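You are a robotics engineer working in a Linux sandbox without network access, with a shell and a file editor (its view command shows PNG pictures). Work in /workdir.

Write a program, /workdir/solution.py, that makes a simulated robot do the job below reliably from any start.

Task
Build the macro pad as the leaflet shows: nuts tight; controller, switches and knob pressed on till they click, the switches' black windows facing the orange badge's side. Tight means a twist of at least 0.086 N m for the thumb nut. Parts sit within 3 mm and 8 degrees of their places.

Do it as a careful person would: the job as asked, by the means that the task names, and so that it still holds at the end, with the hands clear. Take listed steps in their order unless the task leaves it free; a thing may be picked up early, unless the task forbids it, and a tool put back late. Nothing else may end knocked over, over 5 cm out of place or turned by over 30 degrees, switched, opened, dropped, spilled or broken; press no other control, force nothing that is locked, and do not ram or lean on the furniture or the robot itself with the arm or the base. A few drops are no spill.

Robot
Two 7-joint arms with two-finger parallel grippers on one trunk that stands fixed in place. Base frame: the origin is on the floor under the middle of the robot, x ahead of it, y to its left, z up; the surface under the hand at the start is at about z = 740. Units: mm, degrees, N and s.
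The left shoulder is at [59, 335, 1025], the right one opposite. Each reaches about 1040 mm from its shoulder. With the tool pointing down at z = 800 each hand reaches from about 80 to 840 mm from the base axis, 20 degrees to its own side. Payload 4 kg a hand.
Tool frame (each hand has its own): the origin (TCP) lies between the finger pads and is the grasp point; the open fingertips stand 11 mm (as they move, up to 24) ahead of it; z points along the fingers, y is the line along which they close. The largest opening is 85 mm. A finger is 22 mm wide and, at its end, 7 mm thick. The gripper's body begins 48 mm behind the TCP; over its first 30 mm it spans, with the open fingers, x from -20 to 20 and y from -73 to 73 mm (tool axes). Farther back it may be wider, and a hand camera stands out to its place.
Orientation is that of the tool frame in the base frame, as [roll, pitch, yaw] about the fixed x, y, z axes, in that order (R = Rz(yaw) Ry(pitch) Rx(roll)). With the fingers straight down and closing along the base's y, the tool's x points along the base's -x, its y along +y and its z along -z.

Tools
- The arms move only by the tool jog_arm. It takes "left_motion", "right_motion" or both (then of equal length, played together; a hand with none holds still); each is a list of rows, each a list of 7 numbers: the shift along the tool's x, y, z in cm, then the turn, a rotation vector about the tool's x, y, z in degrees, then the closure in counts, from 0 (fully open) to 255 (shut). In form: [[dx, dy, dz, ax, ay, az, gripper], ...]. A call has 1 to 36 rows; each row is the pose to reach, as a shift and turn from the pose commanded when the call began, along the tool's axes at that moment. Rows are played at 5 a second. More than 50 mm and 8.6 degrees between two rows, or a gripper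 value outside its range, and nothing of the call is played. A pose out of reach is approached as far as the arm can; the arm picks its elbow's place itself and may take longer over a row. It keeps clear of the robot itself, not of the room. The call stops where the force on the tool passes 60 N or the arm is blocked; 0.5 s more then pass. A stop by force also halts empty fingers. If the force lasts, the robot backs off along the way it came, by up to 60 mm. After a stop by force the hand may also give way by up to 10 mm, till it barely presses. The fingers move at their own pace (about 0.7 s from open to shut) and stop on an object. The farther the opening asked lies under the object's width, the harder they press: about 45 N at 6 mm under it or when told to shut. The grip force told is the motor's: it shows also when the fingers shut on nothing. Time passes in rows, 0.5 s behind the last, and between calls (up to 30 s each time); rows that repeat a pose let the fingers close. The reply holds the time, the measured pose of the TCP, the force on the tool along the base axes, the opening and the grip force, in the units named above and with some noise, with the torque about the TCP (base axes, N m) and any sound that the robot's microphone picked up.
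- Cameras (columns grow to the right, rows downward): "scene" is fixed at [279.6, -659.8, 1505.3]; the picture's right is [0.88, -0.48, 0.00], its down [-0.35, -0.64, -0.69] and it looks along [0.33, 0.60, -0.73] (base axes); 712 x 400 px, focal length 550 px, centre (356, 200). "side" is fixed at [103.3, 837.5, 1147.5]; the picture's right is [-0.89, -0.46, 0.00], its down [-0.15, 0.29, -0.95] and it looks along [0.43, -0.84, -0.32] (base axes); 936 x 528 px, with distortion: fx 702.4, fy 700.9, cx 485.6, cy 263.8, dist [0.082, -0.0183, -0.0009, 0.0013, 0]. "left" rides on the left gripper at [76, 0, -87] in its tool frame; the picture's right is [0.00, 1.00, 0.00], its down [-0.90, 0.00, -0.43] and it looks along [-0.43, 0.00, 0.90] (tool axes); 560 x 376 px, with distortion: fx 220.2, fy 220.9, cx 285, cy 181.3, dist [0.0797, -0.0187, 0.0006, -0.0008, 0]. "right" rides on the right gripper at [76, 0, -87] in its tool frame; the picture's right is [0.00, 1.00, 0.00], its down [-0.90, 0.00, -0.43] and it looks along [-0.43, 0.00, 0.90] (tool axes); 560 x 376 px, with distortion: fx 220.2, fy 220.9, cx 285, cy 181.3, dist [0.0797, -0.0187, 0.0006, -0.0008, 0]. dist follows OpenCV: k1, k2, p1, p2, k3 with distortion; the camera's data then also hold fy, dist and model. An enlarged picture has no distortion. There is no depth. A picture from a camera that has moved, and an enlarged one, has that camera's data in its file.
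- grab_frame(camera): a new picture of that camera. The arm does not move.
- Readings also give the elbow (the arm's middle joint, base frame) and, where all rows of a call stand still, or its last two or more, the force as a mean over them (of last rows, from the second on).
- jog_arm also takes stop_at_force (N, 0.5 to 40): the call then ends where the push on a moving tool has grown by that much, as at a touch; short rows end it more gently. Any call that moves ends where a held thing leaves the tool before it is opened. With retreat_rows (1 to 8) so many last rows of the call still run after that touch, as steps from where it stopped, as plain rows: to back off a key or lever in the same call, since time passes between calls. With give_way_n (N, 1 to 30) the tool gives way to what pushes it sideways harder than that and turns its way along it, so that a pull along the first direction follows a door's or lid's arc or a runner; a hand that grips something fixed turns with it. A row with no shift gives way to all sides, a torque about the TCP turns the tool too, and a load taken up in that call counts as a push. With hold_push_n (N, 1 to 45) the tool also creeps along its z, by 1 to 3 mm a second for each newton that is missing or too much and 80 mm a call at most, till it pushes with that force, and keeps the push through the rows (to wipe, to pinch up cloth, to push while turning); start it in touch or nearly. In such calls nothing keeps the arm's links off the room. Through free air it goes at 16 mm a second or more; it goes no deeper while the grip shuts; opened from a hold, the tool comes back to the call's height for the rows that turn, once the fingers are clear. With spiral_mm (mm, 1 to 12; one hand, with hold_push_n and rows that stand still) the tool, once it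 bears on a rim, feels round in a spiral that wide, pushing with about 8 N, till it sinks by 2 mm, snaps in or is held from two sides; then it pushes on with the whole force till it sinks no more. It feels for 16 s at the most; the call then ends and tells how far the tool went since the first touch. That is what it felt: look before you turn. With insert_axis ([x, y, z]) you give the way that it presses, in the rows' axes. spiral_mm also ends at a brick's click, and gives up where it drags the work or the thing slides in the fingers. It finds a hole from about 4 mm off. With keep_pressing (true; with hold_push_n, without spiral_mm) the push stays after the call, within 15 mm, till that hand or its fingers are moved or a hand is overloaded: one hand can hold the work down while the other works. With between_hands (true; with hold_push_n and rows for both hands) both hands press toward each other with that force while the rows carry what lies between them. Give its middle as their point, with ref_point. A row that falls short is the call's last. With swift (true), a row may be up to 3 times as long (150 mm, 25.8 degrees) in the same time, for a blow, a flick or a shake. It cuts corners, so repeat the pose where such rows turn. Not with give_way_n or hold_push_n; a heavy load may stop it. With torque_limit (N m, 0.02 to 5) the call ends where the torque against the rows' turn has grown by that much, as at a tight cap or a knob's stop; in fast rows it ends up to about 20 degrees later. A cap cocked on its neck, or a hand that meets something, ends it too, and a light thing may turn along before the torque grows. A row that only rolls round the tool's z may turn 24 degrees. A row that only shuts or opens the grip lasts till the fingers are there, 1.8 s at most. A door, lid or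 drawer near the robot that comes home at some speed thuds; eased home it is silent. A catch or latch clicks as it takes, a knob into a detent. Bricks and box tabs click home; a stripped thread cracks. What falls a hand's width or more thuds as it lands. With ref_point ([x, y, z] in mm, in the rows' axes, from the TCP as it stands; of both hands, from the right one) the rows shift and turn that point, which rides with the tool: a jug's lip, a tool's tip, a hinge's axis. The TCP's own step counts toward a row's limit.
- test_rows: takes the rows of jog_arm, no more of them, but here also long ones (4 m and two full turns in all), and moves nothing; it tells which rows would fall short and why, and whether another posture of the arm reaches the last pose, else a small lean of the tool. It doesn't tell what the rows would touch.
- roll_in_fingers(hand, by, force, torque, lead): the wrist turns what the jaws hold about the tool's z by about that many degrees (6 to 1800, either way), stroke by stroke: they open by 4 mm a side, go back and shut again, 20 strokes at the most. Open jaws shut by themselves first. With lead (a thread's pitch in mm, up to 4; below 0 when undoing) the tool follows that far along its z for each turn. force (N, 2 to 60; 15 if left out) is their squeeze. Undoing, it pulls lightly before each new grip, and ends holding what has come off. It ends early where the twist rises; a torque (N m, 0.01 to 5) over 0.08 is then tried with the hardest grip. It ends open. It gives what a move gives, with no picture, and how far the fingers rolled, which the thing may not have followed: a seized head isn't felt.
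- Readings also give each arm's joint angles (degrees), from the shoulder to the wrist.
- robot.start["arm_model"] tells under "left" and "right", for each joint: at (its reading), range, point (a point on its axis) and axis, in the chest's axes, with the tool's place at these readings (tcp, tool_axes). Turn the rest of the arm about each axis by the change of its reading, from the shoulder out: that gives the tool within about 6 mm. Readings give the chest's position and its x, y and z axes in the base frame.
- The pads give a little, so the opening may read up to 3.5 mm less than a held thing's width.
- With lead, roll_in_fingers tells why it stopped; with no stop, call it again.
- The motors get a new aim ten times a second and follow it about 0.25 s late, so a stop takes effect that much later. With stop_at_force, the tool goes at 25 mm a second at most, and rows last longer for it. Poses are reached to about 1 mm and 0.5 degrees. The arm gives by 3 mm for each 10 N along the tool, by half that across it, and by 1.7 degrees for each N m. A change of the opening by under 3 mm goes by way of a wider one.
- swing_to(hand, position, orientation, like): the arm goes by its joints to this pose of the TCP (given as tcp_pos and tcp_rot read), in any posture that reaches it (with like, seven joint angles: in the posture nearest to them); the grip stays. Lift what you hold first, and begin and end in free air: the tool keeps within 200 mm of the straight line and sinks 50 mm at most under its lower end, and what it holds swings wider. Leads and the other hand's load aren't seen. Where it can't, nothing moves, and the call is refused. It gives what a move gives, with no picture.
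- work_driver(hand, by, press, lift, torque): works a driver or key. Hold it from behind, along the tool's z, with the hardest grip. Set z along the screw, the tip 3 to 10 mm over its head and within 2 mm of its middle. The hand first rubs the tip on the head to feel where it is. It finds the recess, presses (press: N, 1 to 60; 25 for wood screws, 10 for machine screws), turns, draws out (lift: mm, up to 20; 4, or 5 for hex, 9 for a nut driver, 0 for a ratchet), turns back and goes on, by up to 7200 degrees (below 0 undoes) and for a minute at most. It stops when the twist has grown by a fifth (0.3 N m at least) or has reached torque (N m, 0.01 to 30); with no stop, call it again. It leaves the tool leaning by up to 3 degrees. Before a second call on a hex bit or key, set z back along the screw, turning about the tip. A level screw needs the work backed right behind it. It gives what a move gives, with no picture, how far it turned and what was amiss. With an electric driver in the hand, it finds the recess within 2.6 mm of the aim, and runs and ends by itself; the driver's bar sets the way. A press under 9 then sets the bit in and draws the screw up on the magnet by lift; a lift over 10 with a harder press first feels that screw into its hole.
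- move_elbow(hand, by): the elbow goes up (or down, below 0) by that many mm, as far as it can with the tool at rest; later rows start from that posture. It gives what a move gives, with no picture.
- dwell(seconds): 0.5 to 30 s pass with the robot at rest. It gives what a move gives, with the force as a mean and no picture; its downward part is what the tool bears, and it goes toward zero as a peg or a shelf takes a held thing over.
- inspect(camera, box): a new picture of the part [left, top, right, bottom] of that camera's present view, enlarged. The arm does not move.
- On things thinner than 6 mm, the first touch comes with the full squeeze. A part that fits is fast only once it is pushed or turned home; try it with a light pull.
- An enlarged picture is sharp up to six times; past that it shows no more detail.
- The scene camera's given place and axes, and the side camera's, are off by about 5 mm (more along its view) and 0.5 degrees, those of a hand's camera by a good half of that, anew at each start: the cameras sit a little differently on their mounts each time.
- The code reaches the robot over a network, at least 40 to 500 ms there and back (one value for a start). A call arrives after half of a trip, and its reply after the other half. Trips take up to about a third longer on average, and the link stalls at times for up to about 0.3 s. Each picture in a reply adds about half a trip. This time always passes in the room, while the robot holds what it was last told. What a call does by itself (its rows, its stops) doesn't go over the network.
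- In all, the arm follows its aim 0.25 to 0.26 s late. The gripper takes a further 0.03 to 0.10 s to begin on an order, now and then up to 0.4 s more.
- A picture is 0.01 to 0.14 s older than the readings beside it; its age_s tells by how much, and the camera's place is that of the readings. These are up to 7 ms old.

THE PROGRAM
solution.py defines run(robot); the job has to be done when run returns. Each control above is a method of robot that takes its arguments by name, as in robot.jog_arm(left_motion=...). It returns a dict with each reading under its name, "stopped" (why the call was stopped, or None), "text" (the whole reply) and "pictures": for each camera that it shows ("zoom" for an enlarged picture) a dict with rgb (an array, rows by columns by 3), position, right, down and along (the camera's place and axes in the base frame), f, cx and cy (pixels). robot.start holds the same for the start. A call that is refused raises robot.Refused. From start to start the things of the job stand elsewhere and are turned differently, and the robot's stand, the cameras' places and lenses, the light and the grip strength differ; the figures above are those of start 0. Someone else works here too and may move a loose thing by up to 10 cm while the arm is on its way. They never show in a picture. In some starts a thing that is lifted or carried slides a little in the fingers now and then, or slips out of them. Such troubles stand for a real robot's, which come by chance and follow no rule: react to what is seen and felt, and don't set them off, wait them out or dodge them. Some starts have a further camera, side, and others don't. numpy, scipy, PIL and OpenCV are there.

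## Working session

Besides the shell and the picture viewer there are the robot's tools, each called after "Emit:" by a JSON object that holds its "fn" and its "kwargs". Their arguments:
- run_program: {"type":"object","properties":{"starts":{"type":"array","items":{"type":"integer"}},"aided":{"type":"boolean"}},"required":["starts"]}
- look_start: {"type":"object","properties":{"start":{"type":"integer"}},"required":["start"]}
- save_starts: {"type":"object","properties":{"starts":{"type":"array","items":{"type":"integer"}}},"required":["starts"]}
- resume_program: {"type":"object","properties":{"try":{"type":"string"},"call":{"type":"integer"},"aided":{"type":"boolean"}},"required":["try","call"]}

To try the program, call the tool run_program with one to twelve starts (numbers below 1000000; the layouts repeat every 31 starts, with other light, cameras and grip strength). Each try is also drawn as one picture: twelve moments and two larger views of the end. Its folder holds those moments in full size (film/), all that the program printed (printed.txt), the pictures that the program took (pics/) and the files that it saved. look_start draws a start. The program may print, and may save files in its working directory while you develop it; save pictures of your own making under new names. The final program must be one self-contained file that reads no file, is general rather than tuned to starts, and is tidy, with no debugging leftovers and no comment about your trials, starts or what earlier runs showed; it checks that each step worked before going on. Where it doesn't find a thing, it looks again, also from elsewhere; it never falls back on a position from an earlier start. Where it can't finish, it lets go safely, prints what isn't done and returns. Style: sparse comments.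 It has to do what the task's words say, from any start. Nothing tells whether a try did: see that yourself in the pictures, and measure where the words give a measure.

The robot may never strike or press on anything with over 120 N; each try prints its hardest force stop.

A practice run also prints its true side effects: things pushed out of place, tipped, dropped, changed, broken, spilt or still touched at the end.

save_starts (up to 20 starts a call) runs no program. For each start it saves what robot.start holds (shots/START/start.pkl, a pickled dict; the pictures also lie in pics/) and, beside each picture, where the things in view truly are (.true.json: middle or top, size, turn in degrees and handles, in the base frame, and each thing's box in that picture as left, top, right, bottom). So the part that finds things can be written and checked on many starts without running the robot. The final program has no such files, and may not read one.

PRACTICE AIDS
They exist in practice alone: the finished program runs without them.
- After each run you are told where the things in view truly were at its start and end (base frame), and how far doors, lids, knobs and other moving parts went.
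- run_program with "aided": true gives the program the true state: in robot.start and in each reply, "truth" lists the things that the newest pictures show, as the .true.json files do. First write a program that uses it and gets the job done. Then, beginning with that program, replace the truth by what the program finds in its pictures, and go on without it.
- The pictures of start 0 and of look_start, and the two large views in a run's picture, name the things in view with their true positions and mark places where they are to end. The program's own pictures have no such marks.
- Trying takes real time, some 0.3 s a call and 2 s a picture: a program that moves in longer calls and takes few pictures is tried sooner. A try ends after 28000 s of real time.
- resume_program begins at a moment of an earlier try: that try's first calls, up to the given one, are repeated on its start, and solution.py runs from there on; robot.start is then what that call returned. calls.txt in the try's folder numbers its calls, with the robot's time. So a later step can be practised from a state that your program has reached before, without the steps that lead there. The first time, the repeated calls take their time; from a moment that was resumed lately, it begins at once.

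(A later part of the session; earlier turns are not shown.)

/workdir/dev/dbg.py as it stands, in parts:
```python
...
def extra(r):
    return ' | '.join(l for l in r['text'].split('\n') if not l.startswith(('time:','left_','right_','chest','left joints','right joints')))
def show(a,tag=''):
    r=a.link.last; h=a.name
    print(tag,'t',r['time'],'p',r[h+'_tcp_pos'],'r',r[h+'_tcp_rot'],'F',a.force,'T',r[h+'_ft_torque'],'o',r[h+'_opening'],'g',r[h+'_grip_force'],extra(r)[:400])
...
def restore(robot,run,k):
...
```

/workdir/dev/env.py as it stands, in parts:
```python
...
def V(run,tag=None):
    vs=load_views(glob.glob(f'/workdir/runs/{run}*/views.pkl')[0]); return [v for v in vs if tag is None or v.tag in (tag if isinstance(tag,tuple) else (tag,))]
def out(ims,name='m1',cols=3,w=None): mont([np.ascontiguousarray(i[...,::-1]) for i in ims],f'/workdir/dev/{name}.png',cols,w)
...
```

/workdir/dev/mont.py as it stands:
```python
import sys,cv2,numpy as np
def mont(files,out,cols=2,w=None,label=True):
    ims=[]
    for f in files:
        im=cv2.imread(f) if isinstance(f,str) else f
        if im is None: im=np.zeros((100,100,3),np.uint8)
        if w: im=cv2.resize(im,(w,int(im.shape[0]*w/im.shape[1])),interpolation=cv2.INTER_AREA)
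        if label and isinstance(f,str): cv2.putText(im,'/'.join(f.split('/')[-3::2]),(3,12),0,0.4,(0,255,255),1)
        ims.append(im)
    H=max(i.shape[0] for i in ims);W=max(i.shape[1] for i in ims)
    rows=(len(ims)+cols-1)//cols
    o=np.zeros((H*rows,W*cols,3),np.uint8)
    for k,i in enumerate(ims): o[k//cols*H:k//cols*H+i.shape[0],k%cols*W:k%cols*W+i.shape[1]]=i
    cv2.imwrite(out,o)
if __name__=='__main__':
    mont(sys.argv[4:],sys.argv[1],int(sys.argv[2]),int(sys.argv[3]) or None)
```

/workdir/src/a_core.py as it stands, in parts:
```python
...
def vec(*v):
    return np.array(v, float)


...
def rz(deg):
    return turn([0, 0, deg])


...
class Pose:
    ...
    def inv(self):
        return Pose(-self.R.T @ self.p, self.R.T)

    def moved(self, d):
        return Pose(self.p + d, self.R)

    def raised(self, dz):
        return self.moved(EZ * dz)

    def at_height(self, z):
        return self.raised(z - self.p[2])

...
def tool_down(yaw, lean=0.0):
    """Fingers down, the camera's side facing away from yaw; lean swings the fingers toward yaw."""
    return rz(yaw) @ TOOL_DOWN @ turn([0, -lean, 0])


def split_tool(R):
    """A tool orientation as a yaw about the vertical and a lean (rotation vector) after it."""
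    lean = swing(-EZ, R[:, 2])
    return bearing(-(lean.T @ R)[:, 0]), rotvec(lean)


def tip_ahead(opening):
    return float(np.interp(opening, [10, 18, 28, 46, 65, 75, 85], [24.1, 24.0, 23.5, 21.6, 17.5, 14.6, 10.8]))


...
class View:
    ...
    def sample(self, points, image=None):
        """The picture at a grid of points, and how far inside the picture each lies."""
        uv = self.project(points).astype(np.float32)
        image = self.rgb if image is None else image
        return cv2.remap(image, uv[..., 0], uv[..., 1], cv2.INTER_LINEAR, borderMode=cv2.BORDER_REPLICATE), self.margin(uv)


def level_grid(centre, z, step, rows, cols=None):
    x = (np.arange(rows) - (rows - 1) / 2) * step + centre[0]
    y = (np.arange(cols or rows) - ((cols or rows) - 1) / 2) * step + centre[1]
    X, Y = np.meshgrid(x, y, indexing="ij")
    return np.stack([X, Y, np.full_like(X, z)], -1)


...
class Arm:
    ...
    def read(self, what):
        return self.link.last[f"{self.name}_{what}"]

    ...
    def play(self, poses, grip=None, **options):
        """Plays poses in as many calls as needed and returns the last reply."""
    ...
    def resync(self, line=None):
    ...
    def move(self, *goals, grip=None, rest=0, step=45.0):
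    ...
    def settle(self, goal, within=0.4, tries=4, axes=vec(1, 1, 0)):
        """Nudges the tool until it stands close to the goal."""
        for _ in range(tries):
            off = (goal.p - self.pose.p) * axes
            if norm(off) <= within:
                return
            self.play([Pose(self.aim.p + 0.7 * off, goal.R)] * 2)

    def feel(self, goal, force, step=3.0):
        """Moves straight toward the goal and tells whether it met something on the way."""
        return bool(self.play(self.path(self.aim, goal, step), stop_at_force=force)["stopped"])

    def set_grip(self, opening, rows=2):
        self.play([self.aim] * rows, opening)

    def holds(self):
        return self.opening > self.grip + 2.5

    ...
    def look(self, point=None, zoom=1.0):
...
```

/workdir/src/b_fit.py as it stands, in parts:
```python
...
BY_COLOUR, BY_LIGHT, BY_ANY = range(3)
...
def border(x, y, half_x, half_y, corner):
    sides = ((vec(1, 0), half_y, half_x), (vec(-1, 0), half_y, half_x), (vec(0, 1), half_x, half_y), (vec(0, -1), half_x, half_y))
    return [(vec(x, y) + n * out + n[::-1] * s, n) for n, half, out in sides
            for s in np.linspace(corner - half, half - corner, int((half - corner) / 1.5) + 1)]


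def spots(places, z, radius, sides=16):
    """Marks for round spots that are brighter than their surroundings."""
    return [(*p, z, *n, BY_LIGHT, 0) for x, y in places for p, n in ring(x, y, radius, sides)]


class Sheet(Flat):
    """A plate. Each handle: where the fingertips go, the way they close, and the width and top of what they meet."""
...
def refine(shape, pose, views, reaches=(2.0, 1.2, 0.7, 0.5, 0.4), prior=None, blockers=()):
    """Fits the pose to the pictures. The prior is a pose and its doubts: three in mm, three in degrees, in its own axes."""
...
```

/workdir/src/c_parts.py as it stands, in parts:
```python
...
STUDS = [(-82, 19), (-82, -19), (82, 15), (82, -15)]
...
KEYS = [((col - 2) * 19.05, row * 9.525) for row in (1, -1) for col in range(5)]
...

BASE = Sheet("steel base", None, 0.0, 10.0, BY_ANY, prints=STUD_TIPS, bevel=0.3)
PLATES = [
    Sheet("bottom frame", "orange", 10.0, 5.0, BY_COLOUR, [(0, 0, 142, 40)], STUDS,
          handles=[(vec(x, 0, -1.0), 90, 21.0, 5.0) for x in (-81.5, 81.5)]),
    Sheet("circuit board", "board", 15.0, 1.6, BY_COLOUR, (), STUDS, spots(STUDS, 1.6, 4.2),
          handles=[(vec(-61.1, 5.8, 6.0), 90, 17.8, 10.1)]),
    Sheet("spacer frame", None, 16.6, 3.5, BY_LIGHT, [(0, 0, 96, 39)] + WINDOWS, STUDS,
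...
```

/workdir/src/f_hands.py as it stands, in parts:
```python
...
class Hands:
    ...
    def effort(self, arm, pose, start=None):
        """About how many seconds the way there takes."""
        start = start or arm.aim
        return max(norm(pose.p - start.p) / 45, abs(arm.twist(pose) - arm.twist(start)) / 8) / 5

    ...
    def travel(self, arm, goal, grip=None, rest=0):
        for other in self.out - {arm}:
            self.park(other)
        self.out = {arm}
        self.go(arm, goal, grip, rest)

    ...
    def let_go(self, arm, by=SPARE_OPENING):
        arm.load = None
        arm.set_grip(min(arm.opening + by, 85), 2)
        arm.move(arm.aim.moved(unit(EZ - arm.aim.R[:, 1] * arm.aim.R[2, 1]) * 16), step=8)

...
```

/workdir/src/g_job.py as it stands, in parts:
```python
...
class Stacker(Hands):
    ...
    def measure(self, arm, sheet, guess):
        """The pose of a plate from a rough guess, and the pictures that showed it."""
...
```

```bash
cd /workdir/dev; cat > /tmp/t.py <<'E'
from env import *
vs=V('021_start0')
for v in vs[20:50]: print(v.n,v.tag,v.tool.p.round())
E
python3 /tmp/t.py 2>&1 || (cp /tmp/t.py t.py; python3 t.py)
```

```text
Traceback (most recent call last):
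  File "/tmp/t.py", line 1, in <module>
    from env import *
ModuleNotFoundError: No module named 'env'
20 calibrate<persist [361.  49. 823.]
21 calibrate<persist [421.  58. 810.]
22 calibrate<persist [375.  59. 811.]
23 calibrate<persist [313.   6. 862.]
24 peek<view_ends [488. -92. 826.]
25 peek<view_ends [485.  13. 827.]
26 peek<view_ends [696. 378. 833.]
27 peek<view_ends [715. 278. 835.]
28 lower_plate<lay_plate [623.  11. 826.]
29 peek<view_ends [542. 138. 833.]
30 peek<view_ends [542.  33. 832.]
31 peek<view_ends [562. 309. 832.]
32 peek<view_ends [541. 411. 831.]
33 lower_plate<lay_plate [464.  10. 828.]
34 lower_plate<lay_plate [465.  16. 828.]
35 lower_plate<lay_plate [464.  15. 828.]
36 lower_plate<lay_plate [465.  18. 827.]
37 peek<view_ends [385. 199. 819.]
38 peek<view_ends [388.  95. 818.]
39 survey<take_stock [401. 338. 947.]
40 survey<take_stock [ 400. -110.  950.]
41 survey<take_stock [591. 340. 949.]
42 survey<take_stock [ 590. -110.  949.]
43 survey<take_stock [715. 339. 947.]
44 survey<take_stock [ 715. -112.  950.]
45 survey<take_stock [716. 108. 949.]
46 survey<take_stock [ 713. -341.  950.]
47 survey<take_stock [590. 107. 950.]
48 survey<take_stock [ 590. -340.  950.]
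49 survey<take_stock [400. 108. 948.]
```

```bash
cd /workdir/dev; cat > t.py <<'E'
from env import *
vs=V('021_start0')
print(vs[33].rgb.shape)
out([vs[k].rgb for k in (31,32,33,34,37,38)],cols=2)
E
python3 t.py
```

```text
(375, 560, 3)
```

View /workdir/dev/m1.png

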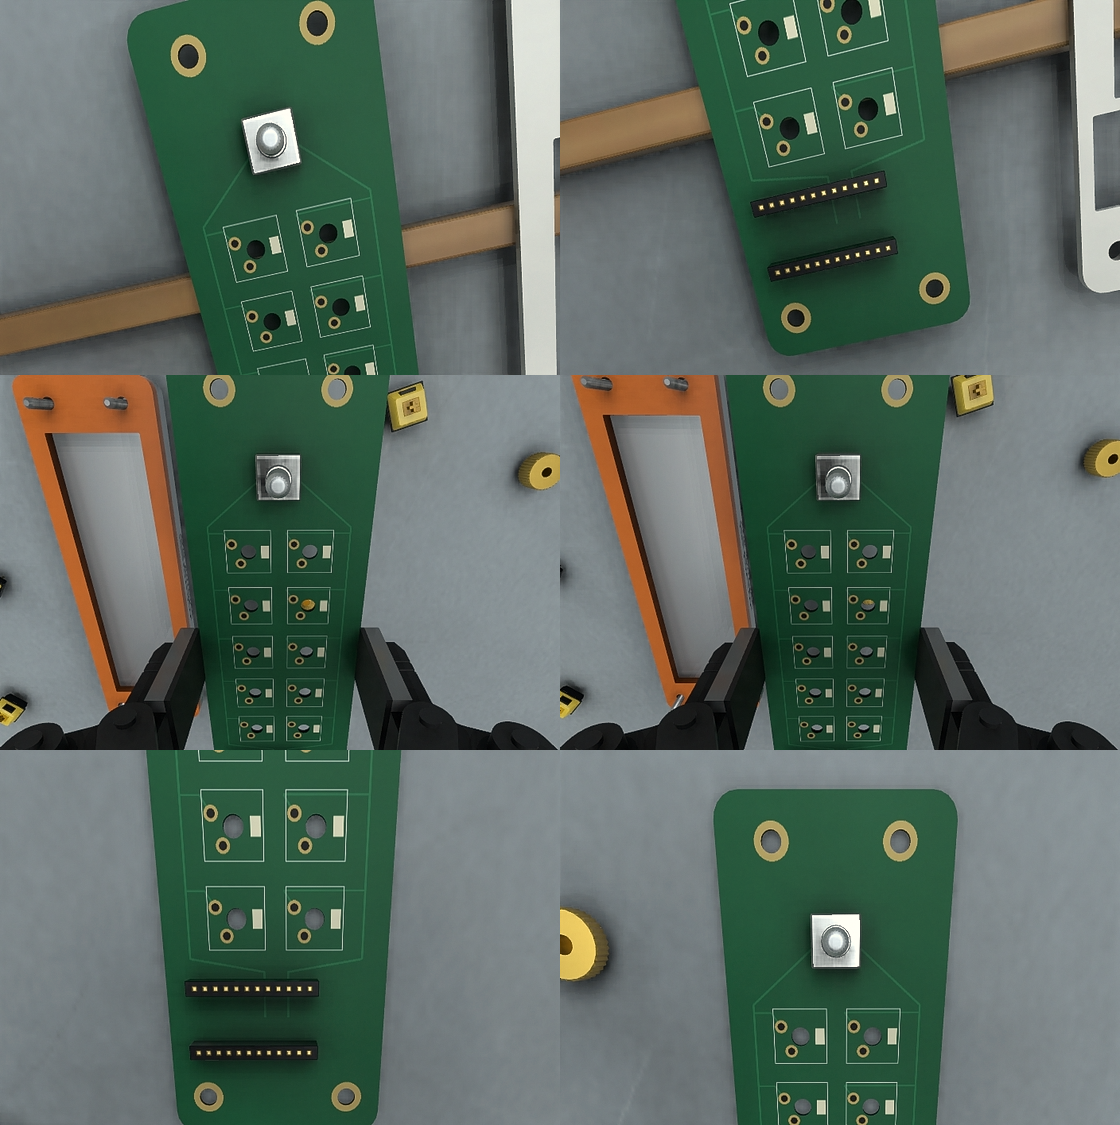

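```bash
cd /workdir/dev; cat mk.sh; cat > t.py <<'E'
from env import *
vs=V('021_start0')
P=PLATES[1]
g=Pose((551.94,285.02,752.17),rz(-78))
p,s=refine(P,g,vs[31:33],(2,1,.5,.5))
print(p,s)
ims=[]
for v,c in ((vs[31],50),(vs[32],-50)):
    grid=p(level_grid((c,0),1.6,0.1,1000,600))
    im=v.sample(grid)[0].transpose(1,0,2)[::-1].copy()
    for x in range(c-50,c+50,10):
        u=int((x-c)*10+500); cv2.line(im,(u,0),(u,20),(255,0,0),1); cv2.putText(im,str(x),(u,30),0,.4,(255,0,0))
    for y in range(-30,30,5):
        u=int(300-y*10); cv2.line(im,(0,u),(20,u),(255,0,0),1); cv2.putText(im,str(y),(20,u),0,.4,(255,0,0))
    ims.append(im)
    L=v.sample(grid)[0].astype(float).min(2)>150
    n,lab,st,ce=cv2.connectedComponentsWithStats(cv2.morphologyEx(L.astype(np.uint8),cv2.MORPH_OPEN,np.ones((9,9))))
    for k in range(1,n): print(((ce[k][::-1]-[499.5,299.5])*.1+[c,0]),st[k][2:4][::-1]*.1)
out(ims,cols=1)
E
python3 t.py
```

```text
#!/bin/bash
cd /workdir; cat src/*.py dev/dbg.py "$@" > solution.py; python3 -m pyflakes solution.py 2>/dev/null | head; python3 -c "import ast;ast.parse(open('/workdir/solution.py').read())"
<[551.95 285.02 752.18] tilt 0.4 yaw -78.0> 0.9349247502488572
[  0.95 -14.6 ] [1.9 2.2]
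[ 18.9  -14.61] [3.8 2.2]
[18.89  4.48] [3.8 2.2]
[ 38.   -14.61] [4.  2.3]
[38.03  4.48] [3.9 2.2]
[61.27 -0.07] [11.7 11.6]
[62.06  0.08] [4.4 4.2]
[-38.22 -14.73] [4.2 2.3]
[-38.15   4.37] [4.1 2.3]
[-10.65 -16.23] [21.2  5.7]
[-19.15   4.35] [3.9 2.3]
```

View /workdir/dev/m1.png

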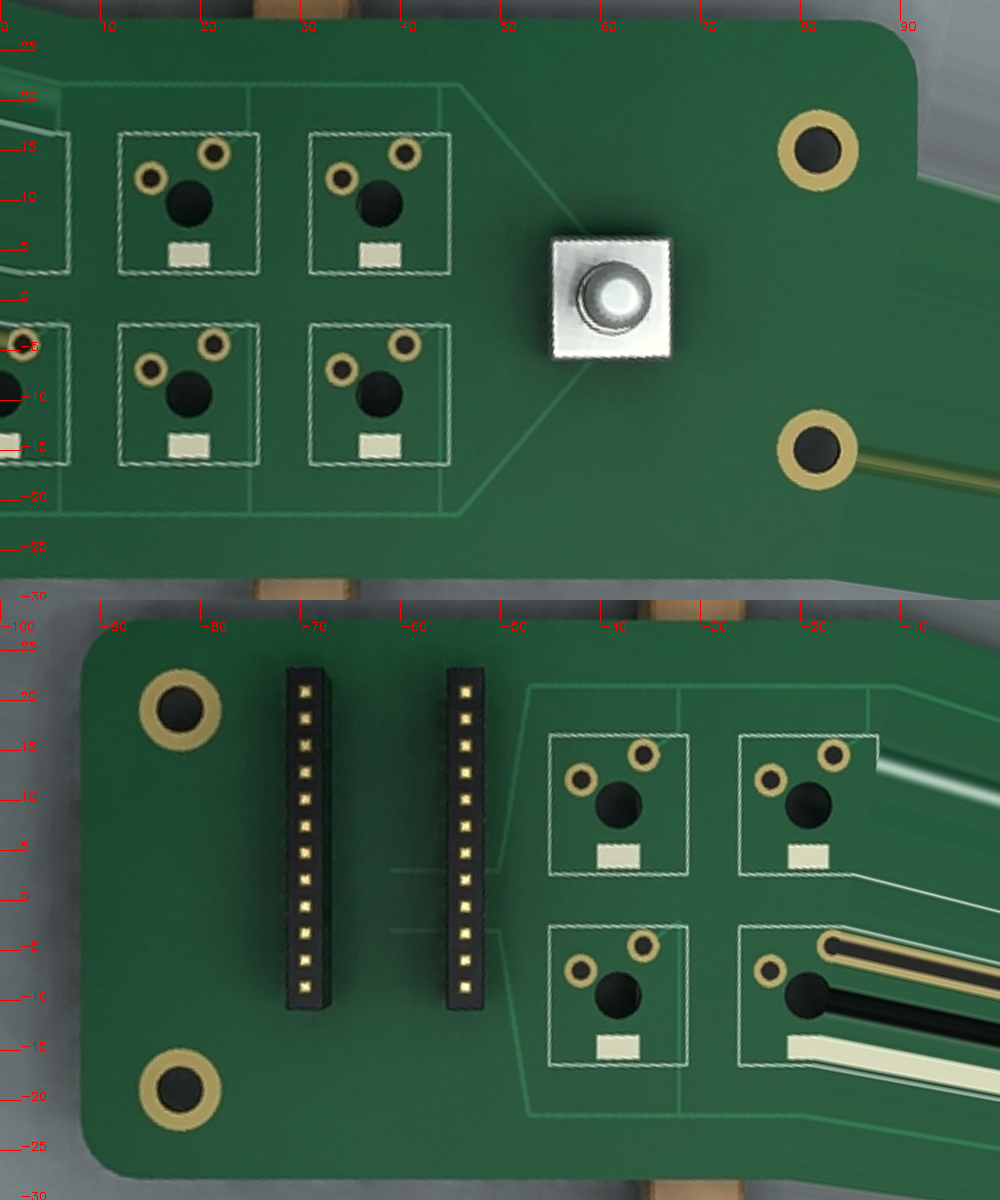

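```bash
cd /workdir; python3 - <<'E'
import re
p='src/c_parts.py'; s=open(p).read()
s=s.replace('''BASE = Sheet(''','''LEDS = [(*p, 1.6, *n, BY_LIGHT, 0) for x, y in KEYS for p, n in border(x, y - 5.08, 2.05, 1.2, 0.45)]

BASE = Sheet(''')
s=s.replace('spots(STUDS, 1.6, 4.2),','spots(STUDS, 1.6, 4.1) + LEDS,')
open(p,'w').write(s)
E
cat > /tmp/main.py <<'E'
def run(robot):
    job=restore(robot,'021_start0',5); arm=job.arms[0]; arm.resync(); arm.grip=arm.opening; job.out={arm}
    P=PLATES[1]; pose=Pose((386.05,81.41,740),rz(-90.2)); T=job.table
    R=arm.aim.R; R=tool_down(split_tool(R)[0])
    for o in (50,56,60,64):
        t=Pose((386,230,T+tip_ahead(o)),R)
        job.travel(arm,t.raised(12),o,rest=2)
        arm.feel(t.raised(-6),3,2); print('tip',o,arm.opening,arm.pose.p[2]-T,arm.force,tip_ahead(o))
        arm.move(arm.aim.raised(12))
    for pre,force,close,rows in ((60,3,50,'jump'),(60,8,50,'jump'),(64,3,46,'ramp'),(61,3,51,'hold'),(61,1.5,51,'rise')):
        pose,views=job.measure(arm,P,pose)
        tool=min((Pose(pose.p,tool_down(pose.yaw+w)).at_height(T+tip_ahead(pre)) for w in (0,180)),key=lambda q:job.effort(arm,q))
        job.travel(arm,tool.raised(15),pre,rest=1); arm.settle(tool.raised(15))
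        arm.feel(tool.raised(-6),force,2); show(arm,f'{pre} {force} {close} {rows} down')
        if rows=='jump': arm.set_grip(close,3)
        elif rows=='ramp':
            for g in range(pre-3,close-1,-3): arm.set_grip(g,2); show(arm,f'  {g}')
        elif rows=='hold': arm.play([arm.aim]*4,close,hold_push_n=3)
        else: arm.play([arm.aim.raised(1)]*3,close)
        show(arm,'closed')
        z=arm.aim.p[2]
        arm.move(arm.aim.raised(14),step=7,rest=1); show(arm,'lifted')
        if arm.holds():
            v=arm.look(None,1.4); g=pose.raised(14)
            print(' held', g.inv()@refine(P,g,[v],(3,2,1,.5))[0], 'tips',arm.pose.p[2]-tip_ahead(56)-g.p[2])
            arm.feel(arm.aim.raised(-18),2.5,3)
        job.let_go(arm)
E
dev/mk.sh /tmp/main.py
```

```text
(no output)
```

Emit:
{"fn": "resume_program", "kwargs": {"try": "021_start0", "call": 160}}

```text
start 0: the program crashed; ended at 319 s after 16 calls; force stops 0; side effects: none; picture: runs/022_start0/film.png
truly, at the start (base frame, mm): steel base middle [543.0, 10.0, 754.0], turned -90.0 degrees; bottom frame middle [635.0, 303.0, 754.0], turned -78.0 degrees; pad circuit board middle [552.0, 285.0, 762.0], turned -78.0 degrees; spacer frame middle [469.0, 267.0, 754.0], turned -78.0 degrees; switch plate middle [718.0, 320.0, 753.0], turned -78.0 degrees; thumb nut middle [451.0, 21.0, 745.0], turned 120.0 degrees; thumb nut middle [390.0, -246.0, 745.0], turned 106.0 degrees; thumb nut middle [669.0, -313.0, 750.0], turned -146.0 degrees; thumb nut middle [344.0, -45.0, 745.0], turned 126.0 degrees; plug-in controller middle [626.0, -178.0, 750.0], turned 85.0 degrees; pad switch middle [630.0, -39.0, 747.0], turned -107.0 degrees; pad switch middle [640.0, 101.0,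 747.0], turned -43.0 degrees; pad switch middle [706.0, -302.0, 751.0], turned 165.0 degrees; pad switch middle [537.0, -279.0, 755.0], turned 64.0 degrees; pad switch middle [476.0, -29.0, 747.0], turned 90.0 degrees; pad switch middle [670.0, -357.0, 747.0], turned 162.0 degrees
truly, at the end (base frame, mm): steel base middle [543.0, 10.0, 754.0], turned -90.0 degrees; bottom frame middle [543.0, 10.0, 752.0], turned -90.0 degrees; pad circuit board middle [551.0, 284.0, 762.0], turned -78.0 degrees; spacer frame middle [469.0, 267.0, 754.0], turned -78.0 degrees; switch plate middle [718.0, 320.0, 753.0], turned -78.0 degrees; thumb nut middle [451.0, 21.0, 745.0], turned 120.0 degrees; thumb nut middle [390.0, -246.0, 745.0], turned 106.0 degrees; thumb nut middle [669.0, -313.0, 750.0], turned -146.0 degrees; thumb nut middle [344.0, -45.0, 745.0], turned 126.0 degrees; plug-in controller middle [626.0, -178.0, 750.0], turned 85.0 degrees; pad switch middle [630.0, -39.0, 747.0], turned -107.0 degrees; pad switch middle [640.0, 101.0, 747.0], turned -43.0 degrees; pad switch middle [706.0, -302.0, 751.0], turned 165.0 degrees; pad switch middle [537.0, -279.0, 755.0], turned 64.0 degrees; pad switch middle [476.0, -29.0, 747.0], turned 90.0 degrees; pad switch middle [670.0, -357.0, 747.0], turned 162.0 degrees
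tip 50 50.9 20.799999999999955 [-0.3  0.2  0.5] 20.736842105263158
tip 56 56.4 19.799999999999955 [0.5 0.  0.3] 19.442105263157895
tip 60 60.4 18.799999999999955 [ 0.3  0.3 -0.6] 18.57894736842105
tip 64 64.7 17.899999999999977 [0.3 0.  1. ] 17.71578947368421
[92 318s] circuit board <[385.1   80.81 753.25] tilt 1.7 yaw -90.0> scores [0.01, 0.01] from guess [-0.95 -0.6  13.25]
Traceback (most recent call last):
  File "solution.py", line 2049, in run
    pose,views=job.measure(arm,P,pose)
               ~~~~~~~~~~~^^^^^^^^^^^^
  File "solution.py", line 1463, in measure
    raise Setback(f"the {sheet.name} is not where it was seen")
<run_path>.Setback: the circuit board is not where it was seen
```

View /workdir/runs/022_start0/film.png

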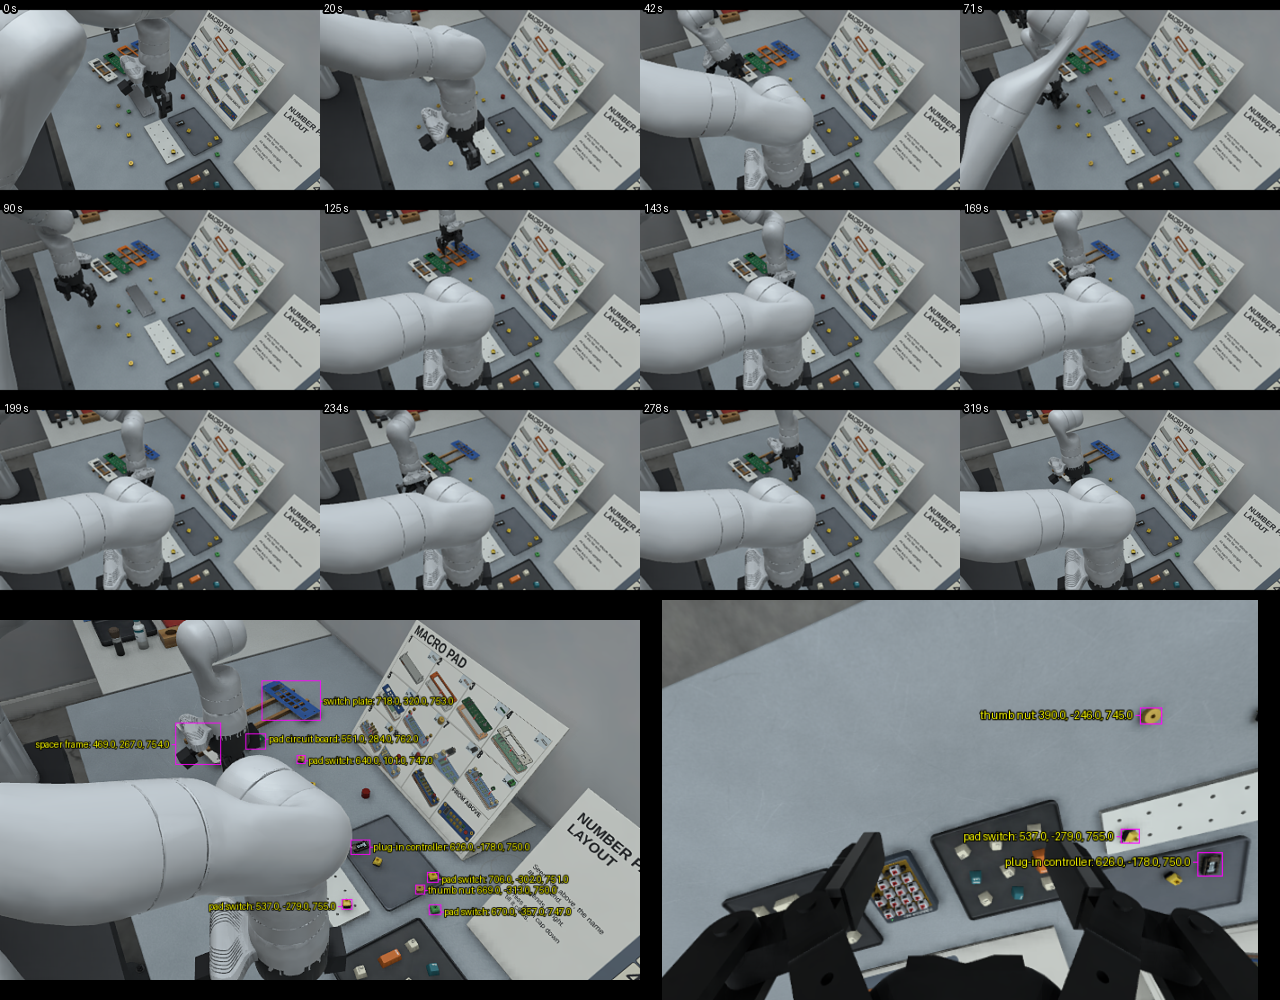

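```bash
cd /workdir; ls runs/022_start0; sed -n '76,135p' runs/022_start0/calls.txt | cut -c1-150; echo; sed -n '76,135p' runs/021_start0/calls.txt | cut -c1-150
```

```text
calls.txt
film
film.png
pics
printed.txt
solution.py
views.pkl
76 150.8 s inspect
77 154.2 s jog_arm
78 154.7 s inspect
79 157.0 s jog_arm
80 157.4 s inspect
81 160.5 s jog_arm
82 162.6 s jog_arm
83 164.9 s jog_arm
84 166.3 s jog_arm
85 169.2 s jog_arm
86 169.6 s inspect
87 171.3 s jog_arm
88 172.7 s jog_arm
89 174.8 s jog_arm
90 176.2 s jog_arm
91 178.1 s jog_arm
92 178.5 s inspect
93 180.7 s jog_arm
94 182.0 s jog_arm
95 183.3 s jog_arm
96 184.6 s jog_arm
97 185.9 s jog_arm
98 187.2 s jog_arm
99 188.5 s jog_arm
100 190.2 s jog_arm
101 191.6 s jog_arm
102 193.3 s jog_arm
103 193.8 s inspect
104 195.9 s jog_arm
105 197.2 s jog_arm
106 198.6 s jog_arm
107 199.9 s jog_arm
108 201.3 s jog_arm
109 202.6 s jog_arm
110 203.7 s jog_arm
111 205.3 s jog_arm
112 206.6 s jog_arm
113 208.5 s jog_arm
114 208.9 s inspect
115 211.1 s jog_arm
116 212.6 s jog_arm
117 213.9 s jog_arm
118 215.4 s jog_arm
119 216.8 s jog_arm
120 219.4 s jog_arm
121 222.2 s jog_arm
122 223.8 s jog_arm
123 225.1 s jog_arm
124 227.6 s jog_arm
125 228.1 s inspect
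126 230.9 s jog_arm
127 231.3 s inspect
128 234.3 s jog_arm
129 236.4 s jog_arm
130 238.4 s jog_arm
131 239.7 s jog_arm
132 240.8 s jog_arm
133 244.8 s jog_arm
134 248.5 s jog_arm
135 249.0 s inspect

76 156.3 s inspect
77 159.8 s jog_arm
78 160.2 s inspect
79 162.6 s jog_arm
80 163.0 s inspect
81 166.1 s jog_arm
82 168.4 s jog_arm
83 170.5 s jog_arm
84 171.8 s jog_arm
85 174.7 s jog_arm
86 175.1 s inspect
87 177.3 s jog_arm
88 178.6 s jog_arm
89 180.3 s jog_arm
90 181.7 s jog_arm
91 183.6 s jog_arm
92 184.0 s inspect
93 186.2 s jog_arm
94 187.5 s jog_arm
95 188.8 s jog_arm
96 190.2 s jog_arm
97 191.6 s jog_arm
98 193.0 s jog_arm
99 194.3 s jog_arm
100 196.1 s jog_arm
101 197.5 s jog_arm
102 199.4 s jog_arm
103 199.8 s inspect
104 202.0 s jog_arm
105 203.3 s jog_arm
106 204.7 s jog_arm
107 206.0 s jog_arm
108 207.3 s jog_arm
109 208.7 s jog_arm
110 210.0 s jog_arm
111 211.6 s jog_arm
112 212.9 s jog_arm
113 214.8 s jog_arm
114 215.2 s inspect
115 217.3 s jog_arm
116 218.9 s jog_arm
117 220.2 s jog_arm
118 222.0 s jog_arm
119 223.4 s jog_arm
120 226.0 s jog_arm
121 229.3 s jog_arm
122 230.9 s jog_arm
123 232.2 s jog_arm
124 235.0 s jog_arm
125 235.4 s inspect
126 238.2 s jog_arm
127 238.6 s inspect
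128 241.5 s jog_arm
129 243.6 s jog_arm
130 245.7 s jog_arm
131 247.7 s jog_arm
132 248.8 s jog_arm
133 252.8 s jog_arm
134 255.7 s jog_arm
135 256.2 s inspect
```

```bash
cd /workdir; for s in 7 3; do echo == $s; grep -v "^  *File\|^    " runs/021_start$s/printed.txt | cut -c1-200 | sed -n '7,42p'; done
```

```text
== 7
[50 88s] bottom frame chart (0.78, 0.66, <[770.22 255.44 752.17] tilt 0.3 yaw 90.9>)
[50 88s] circuit board chart (0.79, 0.91, <[571.74   2.54 740.51] tilt 1.4 yaw 83.9>)
[50 88s] spacer frame chart (0.81, 0.96, <[600.43 253.51 751.85] tilt 0.4 yaw -89.2>)
[50 88s] switch plate chart (0.68, 0.74, <[854.62 256.12 752.45] tilt 2.0 yaw -89.0>)
[50 88s] steel base chart (0.65, 0.59, <[693.73  29.13 738.35] tilt 2.2 yaw 61.4>)
[55 111s] steel base <[694.03  29.68 739.41] tilt 0.1 yaw 61.1> scores [0.72, 0.52] from guess [0.29 0.55 1.06]
[55 111s] grip left moving cost 30.0 31.58 lean 0.06 at [0. 0. 2.] crowd 0.01
[58 119s] took False -1.85 opening 56.2 force 35.5 off [-1.58  0.45  0.65]
steel base: the steel base slipped out of the fingers
[60 124s] TROUBLE the steel base slipped out of the fingers
[79 147s] bottom frame chart (0.78, 0.68, <[770.48 255.77 751.78] tilt 0.3 yaw 90.9>)
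[79 147s] circuit board chart (0.8, 0.9, <[571.75   2.53 740.77] tilt 1.3 yaw 83.9>)
[79 147s] spacer frame chart (0.8, 0.93, <[599.96 253.16 752.71] tilt 0.9 yaw -89.1>)
[79 147s] switch plate chart (0.68, 0.75, <[854.8  256.65 752.07] tilt 2.0 yaw -89.1>)
[79 147s] steel base chart (0.66, 0.58, <[700.12  26.15 738.7 ] tilt 2.0 yaw 61.1>)
[84 171s] steel base <[700.75  26.07 739.71] tilt 0.1 yaw 60.8> scores [0.61, 0.54] from guess [ 0.64 -0.09  1.01]
[84 171s] grip left moving cost 30.0 30.63 lean 0.05 at [0. 0. 2.] crowd 0.0
[87 180s] took False 1.75 opening 56.2 force 35.0 off [-0.16  0.15 -1.85]
steel base: the steel base slipped out of the fingers
[89 185s] TROUBLE the steel base slipped out of the fingers
[108 208s] bottom frame chart (0.77, 0.68, <[770.26 256.11 751.71] tilt 0.3 yaw 90.8>)
[108 208s] circuit board chart (0.78, 0.87, <[602.11 -20.92 739.71] tilt 2.1 yaw 61.7>)
[108 208s] spacer frame chart (0.78, 0.94, <[599.98 254.42 752.81] tilt 1.0 yaw -89.6>)
[108 208s] switch plate chart (0.69, 0.77, <[854.38 256.87 752.02] tilt 2.2 yaw -89.1>)
[108 208s] steel base chart (0.49, 0.74, <[580.23  54.99 738.19] tilt 0.3 yaw 61.7>)
[113 232s] steel base <[580.46  55.25 739.53] tilt 0.0 yaw 61.6> scores [0.7, 0.47] from guess [0.23 0.26 1.34]
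[113 232s] grip left moving cost 41.16 42.74 lean 0.04 at [62.  0.  2.] crowd 0.0
[116 241s] took False -0.44 opening 56.1 force 35.8 off [-0.7  -0.19  0.24]
[119 247s] set down 31.4 lean 0.36 opening 56.1
[125 255s] steel base <[411.7  116.43 739.47] tilt 0.1 yaw 61.2> scores [0.75, 0.49] from guess [ 1.7   4.43 -0.33]
[125 255s] STEP 4 bottom frame call 125
[129 262s] bottom frame <[770.47 255.88 751.8 ] tilt 0.4 yaw -89.2> scores [0.71, 0.89] from guess [ 0.21 -0.23  0.09]
[129 262s] grip left final cost 0.0 5.04 lean 0.36 at [ 0.   0.  -1.8] crowd 0.0
[132 269s] took False 0.15 opening 55.9 force 32.2 off [-0.48 -0.75 -0.55]
[135 276s] held <[ 4.99  0.16 -0.35] tilt 0.2 yaw -0.2> 0.97 pad <[-0.2   1.03 -0.01] tilt 0.0 yaw 0.0> 0.68
[143 288s] lowered True <[-0.28 -0.44 18.08] tilt 0.2 yaw -0.0>
== 3
[50 78s] bottom frame chart (0.71, 0.73, <[665.29 344.12 751.36] tilt 0.2 yaw -105.9>)
[50 78s] circuit board chart (0.8, 0.86, <[828.79 252.84 748.24] tilt 4.9 yaw -29.9>)
[50 78s] spacer frame chart (0.74, 0.92, <[501.67 390.34 751.27] tilt 0.9 yaw -105.7>)
[50 78s] switch plate chart (0.58, 0.75, <[747.19 320.92 751.58] tilt 0.7 yaw -105.9>)
[50 78s] steel base chart (0.63, 0.66, <[648.02  78.42 740.3 ] tilt 0.6 yaw -177.2>)
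[55 101s] steel base <[648.26  77.48 739.53] tilt 0.1 yaw -176.9> scores [0.78, 0.53] from guess [ 0.25 -0.94 -0.77]
[55 101s] grip left moving cost 30.0 35.35 lean 0.12 at [0. 0. 2.] crowd 0.05
[58 109s] took False 0.63 opening 56.3 force 38.3 off [-0.22  0.18 -0.73]
[61 117s] set down -0.37 lean 0.08 opening 56.3
[67 124s] steel base <[397.63   4.4  739.53] tilt 0.1 yaw -102.2> scores [0.76, 0.5] from guess [-0.37  0.4  -0.37]
[67 124s] STEP 4 bottom frame call 67
[71 130s] bottom frame <[665.01 344.   751.82] tilt 0.3 yaw -105.7> scores [0.89, 0.7] from guess [-0.28 -0.11  0.46]
[71 130s] grip left final cost 0.0 2.56 lean 0.27 at [ 0.   0.  -1.8] crowd 0.0
[74 137s] took False -0.66 opening 55.8 force 33.5 off [-0.4   0.76  0.46]
[77 141s] held <[-0.08 -0.1  -0.1 ] tilt 0.4 yaw -0.0> 0.95 pad <[ 0.05 -0.78 -0.01] tilt 0.0 yaw 0.3> 0.73
[81 148s] lowered False <[0.04 0.16 2.32] tilt 0.3 yaw 0.1>
[87 154s] laid <[-0.1   0.26 -0.52] tilt 0.2 yaw 0.2> 0.97 ends [-0.46 -0.57]
[87 154s] STEP 5 circuit board call 87
[91 163s] circuit board <[829.08 253.07 747.69] tilt 4.4 yaw -29.8> scores [0.93, 0.55] from guess [ 0.29  0.23 -0.55]
[95 170s] switch plate <[747.01 321.09 751.11] tilt 0.1 yaw -105.8> scores [0.78, 0.58] from guess [-0.18  0.17 -0.46]
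[95 170s] grip left moving cost 36.41 38.02 lean 1.99 at [-62.    0.   -1.8] crowd 0.0
[98 178s] took False -0.38 opening 55.8 force 39.2 off [ 0.26  0.06 -0.31]
[101 185s] set down 3.63 lean 6.11 opening 55.4
[107 192s] circuit board <[595.41 212.64 740.16] tilt 0.1 yaw -45.1> scores [0.93, 0.58] from guess [-0.59 -1.36  0.26]
[107 192s] grip left final cost 0.0 1.57 lean 0.09 at [ 0.   0.  -1.8] crowd 0.0
[110 198s] took False -0.48 opening 46.3 force 0.1 off [ 1.19 -1.09 -4.42]
circuit board: the fingers did not get the circuit board
[112 201s] TROUBLE the fingers did not get the circuit board
[136 236s] pad <[ 0.    0.11 -0.15] tilt 0.0 yaw -0.1> 0.95
[136 236s] circuit board chart (0.81, 0.89, <[596.58 213.41 740.5 ] tilt 0.9 yaw -44.8>)
[140 244s] circuit board <[596.78 213.41 740.15] tilt 0.2 yaw -44.8> scores [0.93, 0.61] from guess [ 0.2   0.   -0.35]
[140 244s] spacer frame chart (0.75, 0.93, <[501.94 390.17 751.1 ] tilt 1.3 yaw -105.3>)
[140 244s] switch plate chart (0.67, 0.87, <[747.69 322.68 751.61] tilt 0.8 yaw -105.4>)
[140 244s] grip left final cost 1.58 6.24 lean 0.2 at [-20.    0.   -1.8] crowd 0.0
[143 257s] took False -0.55 opening 46.2 force 0.8 off [ 1.2  -0.08 -4.34]
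circuit board: the fingers did not get the circuit board
```

```bash
cd /workdir; sed -n '55,62p;84,92p;113,121p' runs/021_start7/calls.txt; grep -v "^  *File\|^    " runs/021_start7/printed.txt | cut -c1-200 | sed -n '43,75p'
```

```text
55 111.8 s inspect
56 114.9 s jog_arm
57 117.0 s jog_arm
58 118.7 s jog_arm
59 120.7 s jog_arm
60 123.6 s jog_arm
61 127.3 s jog_arm
62 130.2 s jog_arm
84 171.3 s inspect
85 174.9 s jog_arm
86 178.0 s jog_arm
87 179.9 s jog_arm
88 181.4 s jog_arm
89 184.6 s jog_arm
90 187.8 s jog_arm
91 190.8 s jog_arm
92 191.2 s inspect
113 232.6 s inspect
114 236.9 s jog_arm
115 239.0 s jog_arm
116 240.9 s jog_arm
117 242.3 s jog_arm
118 245.3 s jog_arm
119 247.2 s jog_arm
120 248.7 s jog_arm
121 250.0 s jog_arm
[146 291s] held <[ 0.56  0.06 -0.23] tilt 0.1 yaw 0.0> 0.96 pad <[-0.29  1.21 -0.01] tilt 0.0 yaw 0.1> 0.67
[150 298s] lowered True <[ 0.61  0.35 17.85] tilt 0.2 yaw 0.0>
[153 301s] held <[ 0.   -0.    0.01] tilt 0.0 yaw 0.0> 0.96 pad <[-0.13  0.86 -0.  ] tilt 0.0 yaw 0.1> 0.79
[157 308s] lowered True <[-0.41 -0.17 17.67] tilt 0.0 yaw 0.0>
[160 311s] held <[ 0.01 -0.01 -0.08] tilt 0.1 yaw 0.0> 0.96 pad <[-0.3   1.23 -0.  ] tilt 0.0 yaw 0.2> 0.82
[163 316s] lowered True <[-0.18 -1.42 17.79] tilt 0.1 yaw 0.0>
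[166 325s] set down 1.48 lean 0.28 opening 55.9
[172 334s] bottom frame <[473.84 310.24 739.32] tilt 0.1 yaw 61.4> scores [0.95, 0.75] from guess [-2.16 -5.76 -0.48]
[172 334s] grip left final cost 1.5 2.78 lean 6.01 at [ 0.   0.  -1.8] crowd 0.0
[175 341s] took False 0.23 opening 56.2 force 34.1 off [-0.17  0.22 -1.62]
[178 345s] held <[0.38 0.19 0.28] tilt 0.0 yaw -0.1> 0.94 pad <[ 0.01  1.24 -0.01] tilt 0.0 yaw 0.1> 0.68
[183 354s] lowered False <[ 0.6  -0.36  2.1 ] tilt 0.0 yaw -0.0>
[189 362s] laid <[ 0.24 -0.53  0.01] tilt 0.6 yaw 0.2> 0.95 ends [-0.12  0.14]
[189 362s] STEP 5 circuit board call 189
[193 368s] circuit board <[606.64 -21.04 739.58] tilt 0.4 yaw 63.2> scores [0.96, 0.6] from guess [ 4.53 -0.12 -0.13]
[193 368s] grip left final cost 1.22 2.57 lean 0.38 at [ 0.   0.  -1.8] crowd 0.0
[196 375s] took False -0.47 opening 46.2 force 1.0 off [ 0.12  1.64 -4.52]
circuit board: the fingers did not get the circuit board
[198 378s] TROUBLE the fingers did not get the circuit board
[223 421s] pad <[ 0.53 -0.51 -0.09] tilt 0.0 yaw -0.1> 0.92
[223 421s] circuit board chart (0.82, 0.91, <[608.66 -23.32 740.22] tilt 0.9 yaw 63.1>)
[227 429s] circuit board <[609.36 -22.91 739.58] tilt 0.8 yaw 62.9> scores [0.95, 0.59] from guess [ 0.7   0.4  -0.64]
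[227 429s] spacer frame chart (0.79, 0.95, <[600.2  254.69 751.71] tilt 0.6 yaw -89.7>)
[227 429s] switch plate chart (0.68, 0.71, <[854.01 256.48 752.39] tilt 2.5 yaw -89.1>)
[227 429s] grip left final cost 9.24 11.36 lean 0.81 at [20.   0.  -1.8] crowd 0.0
[232 444s] took False -0.12 opening 45.8 force 0.5 off [ 0.54 -0.77 -4.35]
circuit board: the fingers did not get the circuit board
[234 447s] TROUBLE the fingers did not get the circuit board
[258 485s] pad <[ 0.51 -0.46 -0.1 ] tilt 0.0 yaw 0.2> 0.94
[258 485s] circuit board chart (0.81, 0.91, <[612.28 -25.16 739.26] tilt 1.4 yaw 62.4>)
[262 493s] circuit board <[612.33 -24.92 739.29] tilt 0.4 yaw 62.3> scores [0.96, 0.61] from guess [0.04 0.25 0.02]
[262 493s] spacer frame chart (0.78, 0.94, <[600.07 254.64 752.54] tilt 1.0 yaw -89.6>)
[262 493s] switch plate chart (0.69, 0.76, <[855.25 256.69 751.44] tilt 1.6 yaw -89.1>)
```

```bash
cd /workdir; cat > /tmp/main.py <<'E'
def run(robot):
    job=restore(robot,'021_start7',3); arm=job.arms[0]
    for a in job.arms: a.resync(); a.grip=a.opening
    job.out=set(job.arms)
    P=PLATES[1]; pose=Pose((571.74,2.54,740),rz(83.9)); T=job.table
    for pre,force,close,rows in ((60,3,50,'jump'),(60,8,50,'jump'),(64,3,46,'ramp'),(61,3,51,'hold'),(61,1.5,51,'rise'),(58.5,2,52,'jump')):
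        pose,views=job.measure(arm,P,pose)
        tool=min((Pose(pose.p,tool_down(pose.yaw+w)).at_height(T+tip_ahead(pre)) for w in (0,180)),key=lambda q:job.effort(arm,q))
        job.travel(arm,tool.raised(15),pre,rest=1); arm.settle(tool.raised(15))
        arm.feel(tool.raised(-6),force,2); 
        def sh(t): print(t,'off',tool.inv()(arm.pose.p),'F',arm.force,'o',arm.opening,'g',arm.read('grip_force'),extra(arm.link.last)[:150])
        sh(f'{pre} {force} {close} {rows} down')
        if rows=='jump': arm.set_grip(close,3)
        elif rows=='ramp':
            for g in range(pre-4,close-1,-4): arm.set_grip(g,2); sh(f'  {g}')
        elif rows=='hold': arm.play([arm.aim]*4,close,hold_push_n=3)
        else: arm.play([arm.aim.raised(1)]*3,close)
        sh('closed')
        z=arm.aim.p[2]
        arm.move(arm.aim.raised(14),step=7,rest=1); sh('lifted')
        if arm.holds():
            v=arm.look(None,1.4); g=pose.raised(14); f=refine(P,g,[v],(3,2,1,.5))[0]
            print(' held', g.inv()@f, 'tips',arm.pose.p[2]-tip_ahead(56)-f.p[2])
            arm.feel(arm.aim.raised(-18),2.5,3)
        job.let_go(arm)
    pose,views=job.measure(arm,BASE,Pose((694,29.7,740),rz(61.1)))
    tool=min((Pose(pose.p,tool_down(pose.yaw+w)).at_height(T+1+tip_ahead(56)) for w in (0,180)),key=lambda q:job.effort(arm,q))
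    job.travel(arm,tool.raised(25),64,rest=1); arm.feel(tool,3,4); arm.set_grip(40,4); sh('base')
    arm.move(arm.aim.raised(10),step=5,rest=4); sh('up')
    for step in (10,20,30,45):
        for d in ((0,0,40),(-60,0,0),(60,0,0),(0,0,-40)):
            arm.move(arm.aim.moved(vec(*d)),step=step,rest=2); sh(f'step {step} {d}')
        v=arm.look(None,1.4); g=arm.pose@tool.inv()@pose; print(' held', g.inv()@refine(BASE,g,[v],(3,2,1,.5))[0])
    arm.feel(arm.aim.raised(-18),2.5,3); job.let_go(arm)
E
dev/mk.sh /tmp/main.py
```

```text
(no output)
```

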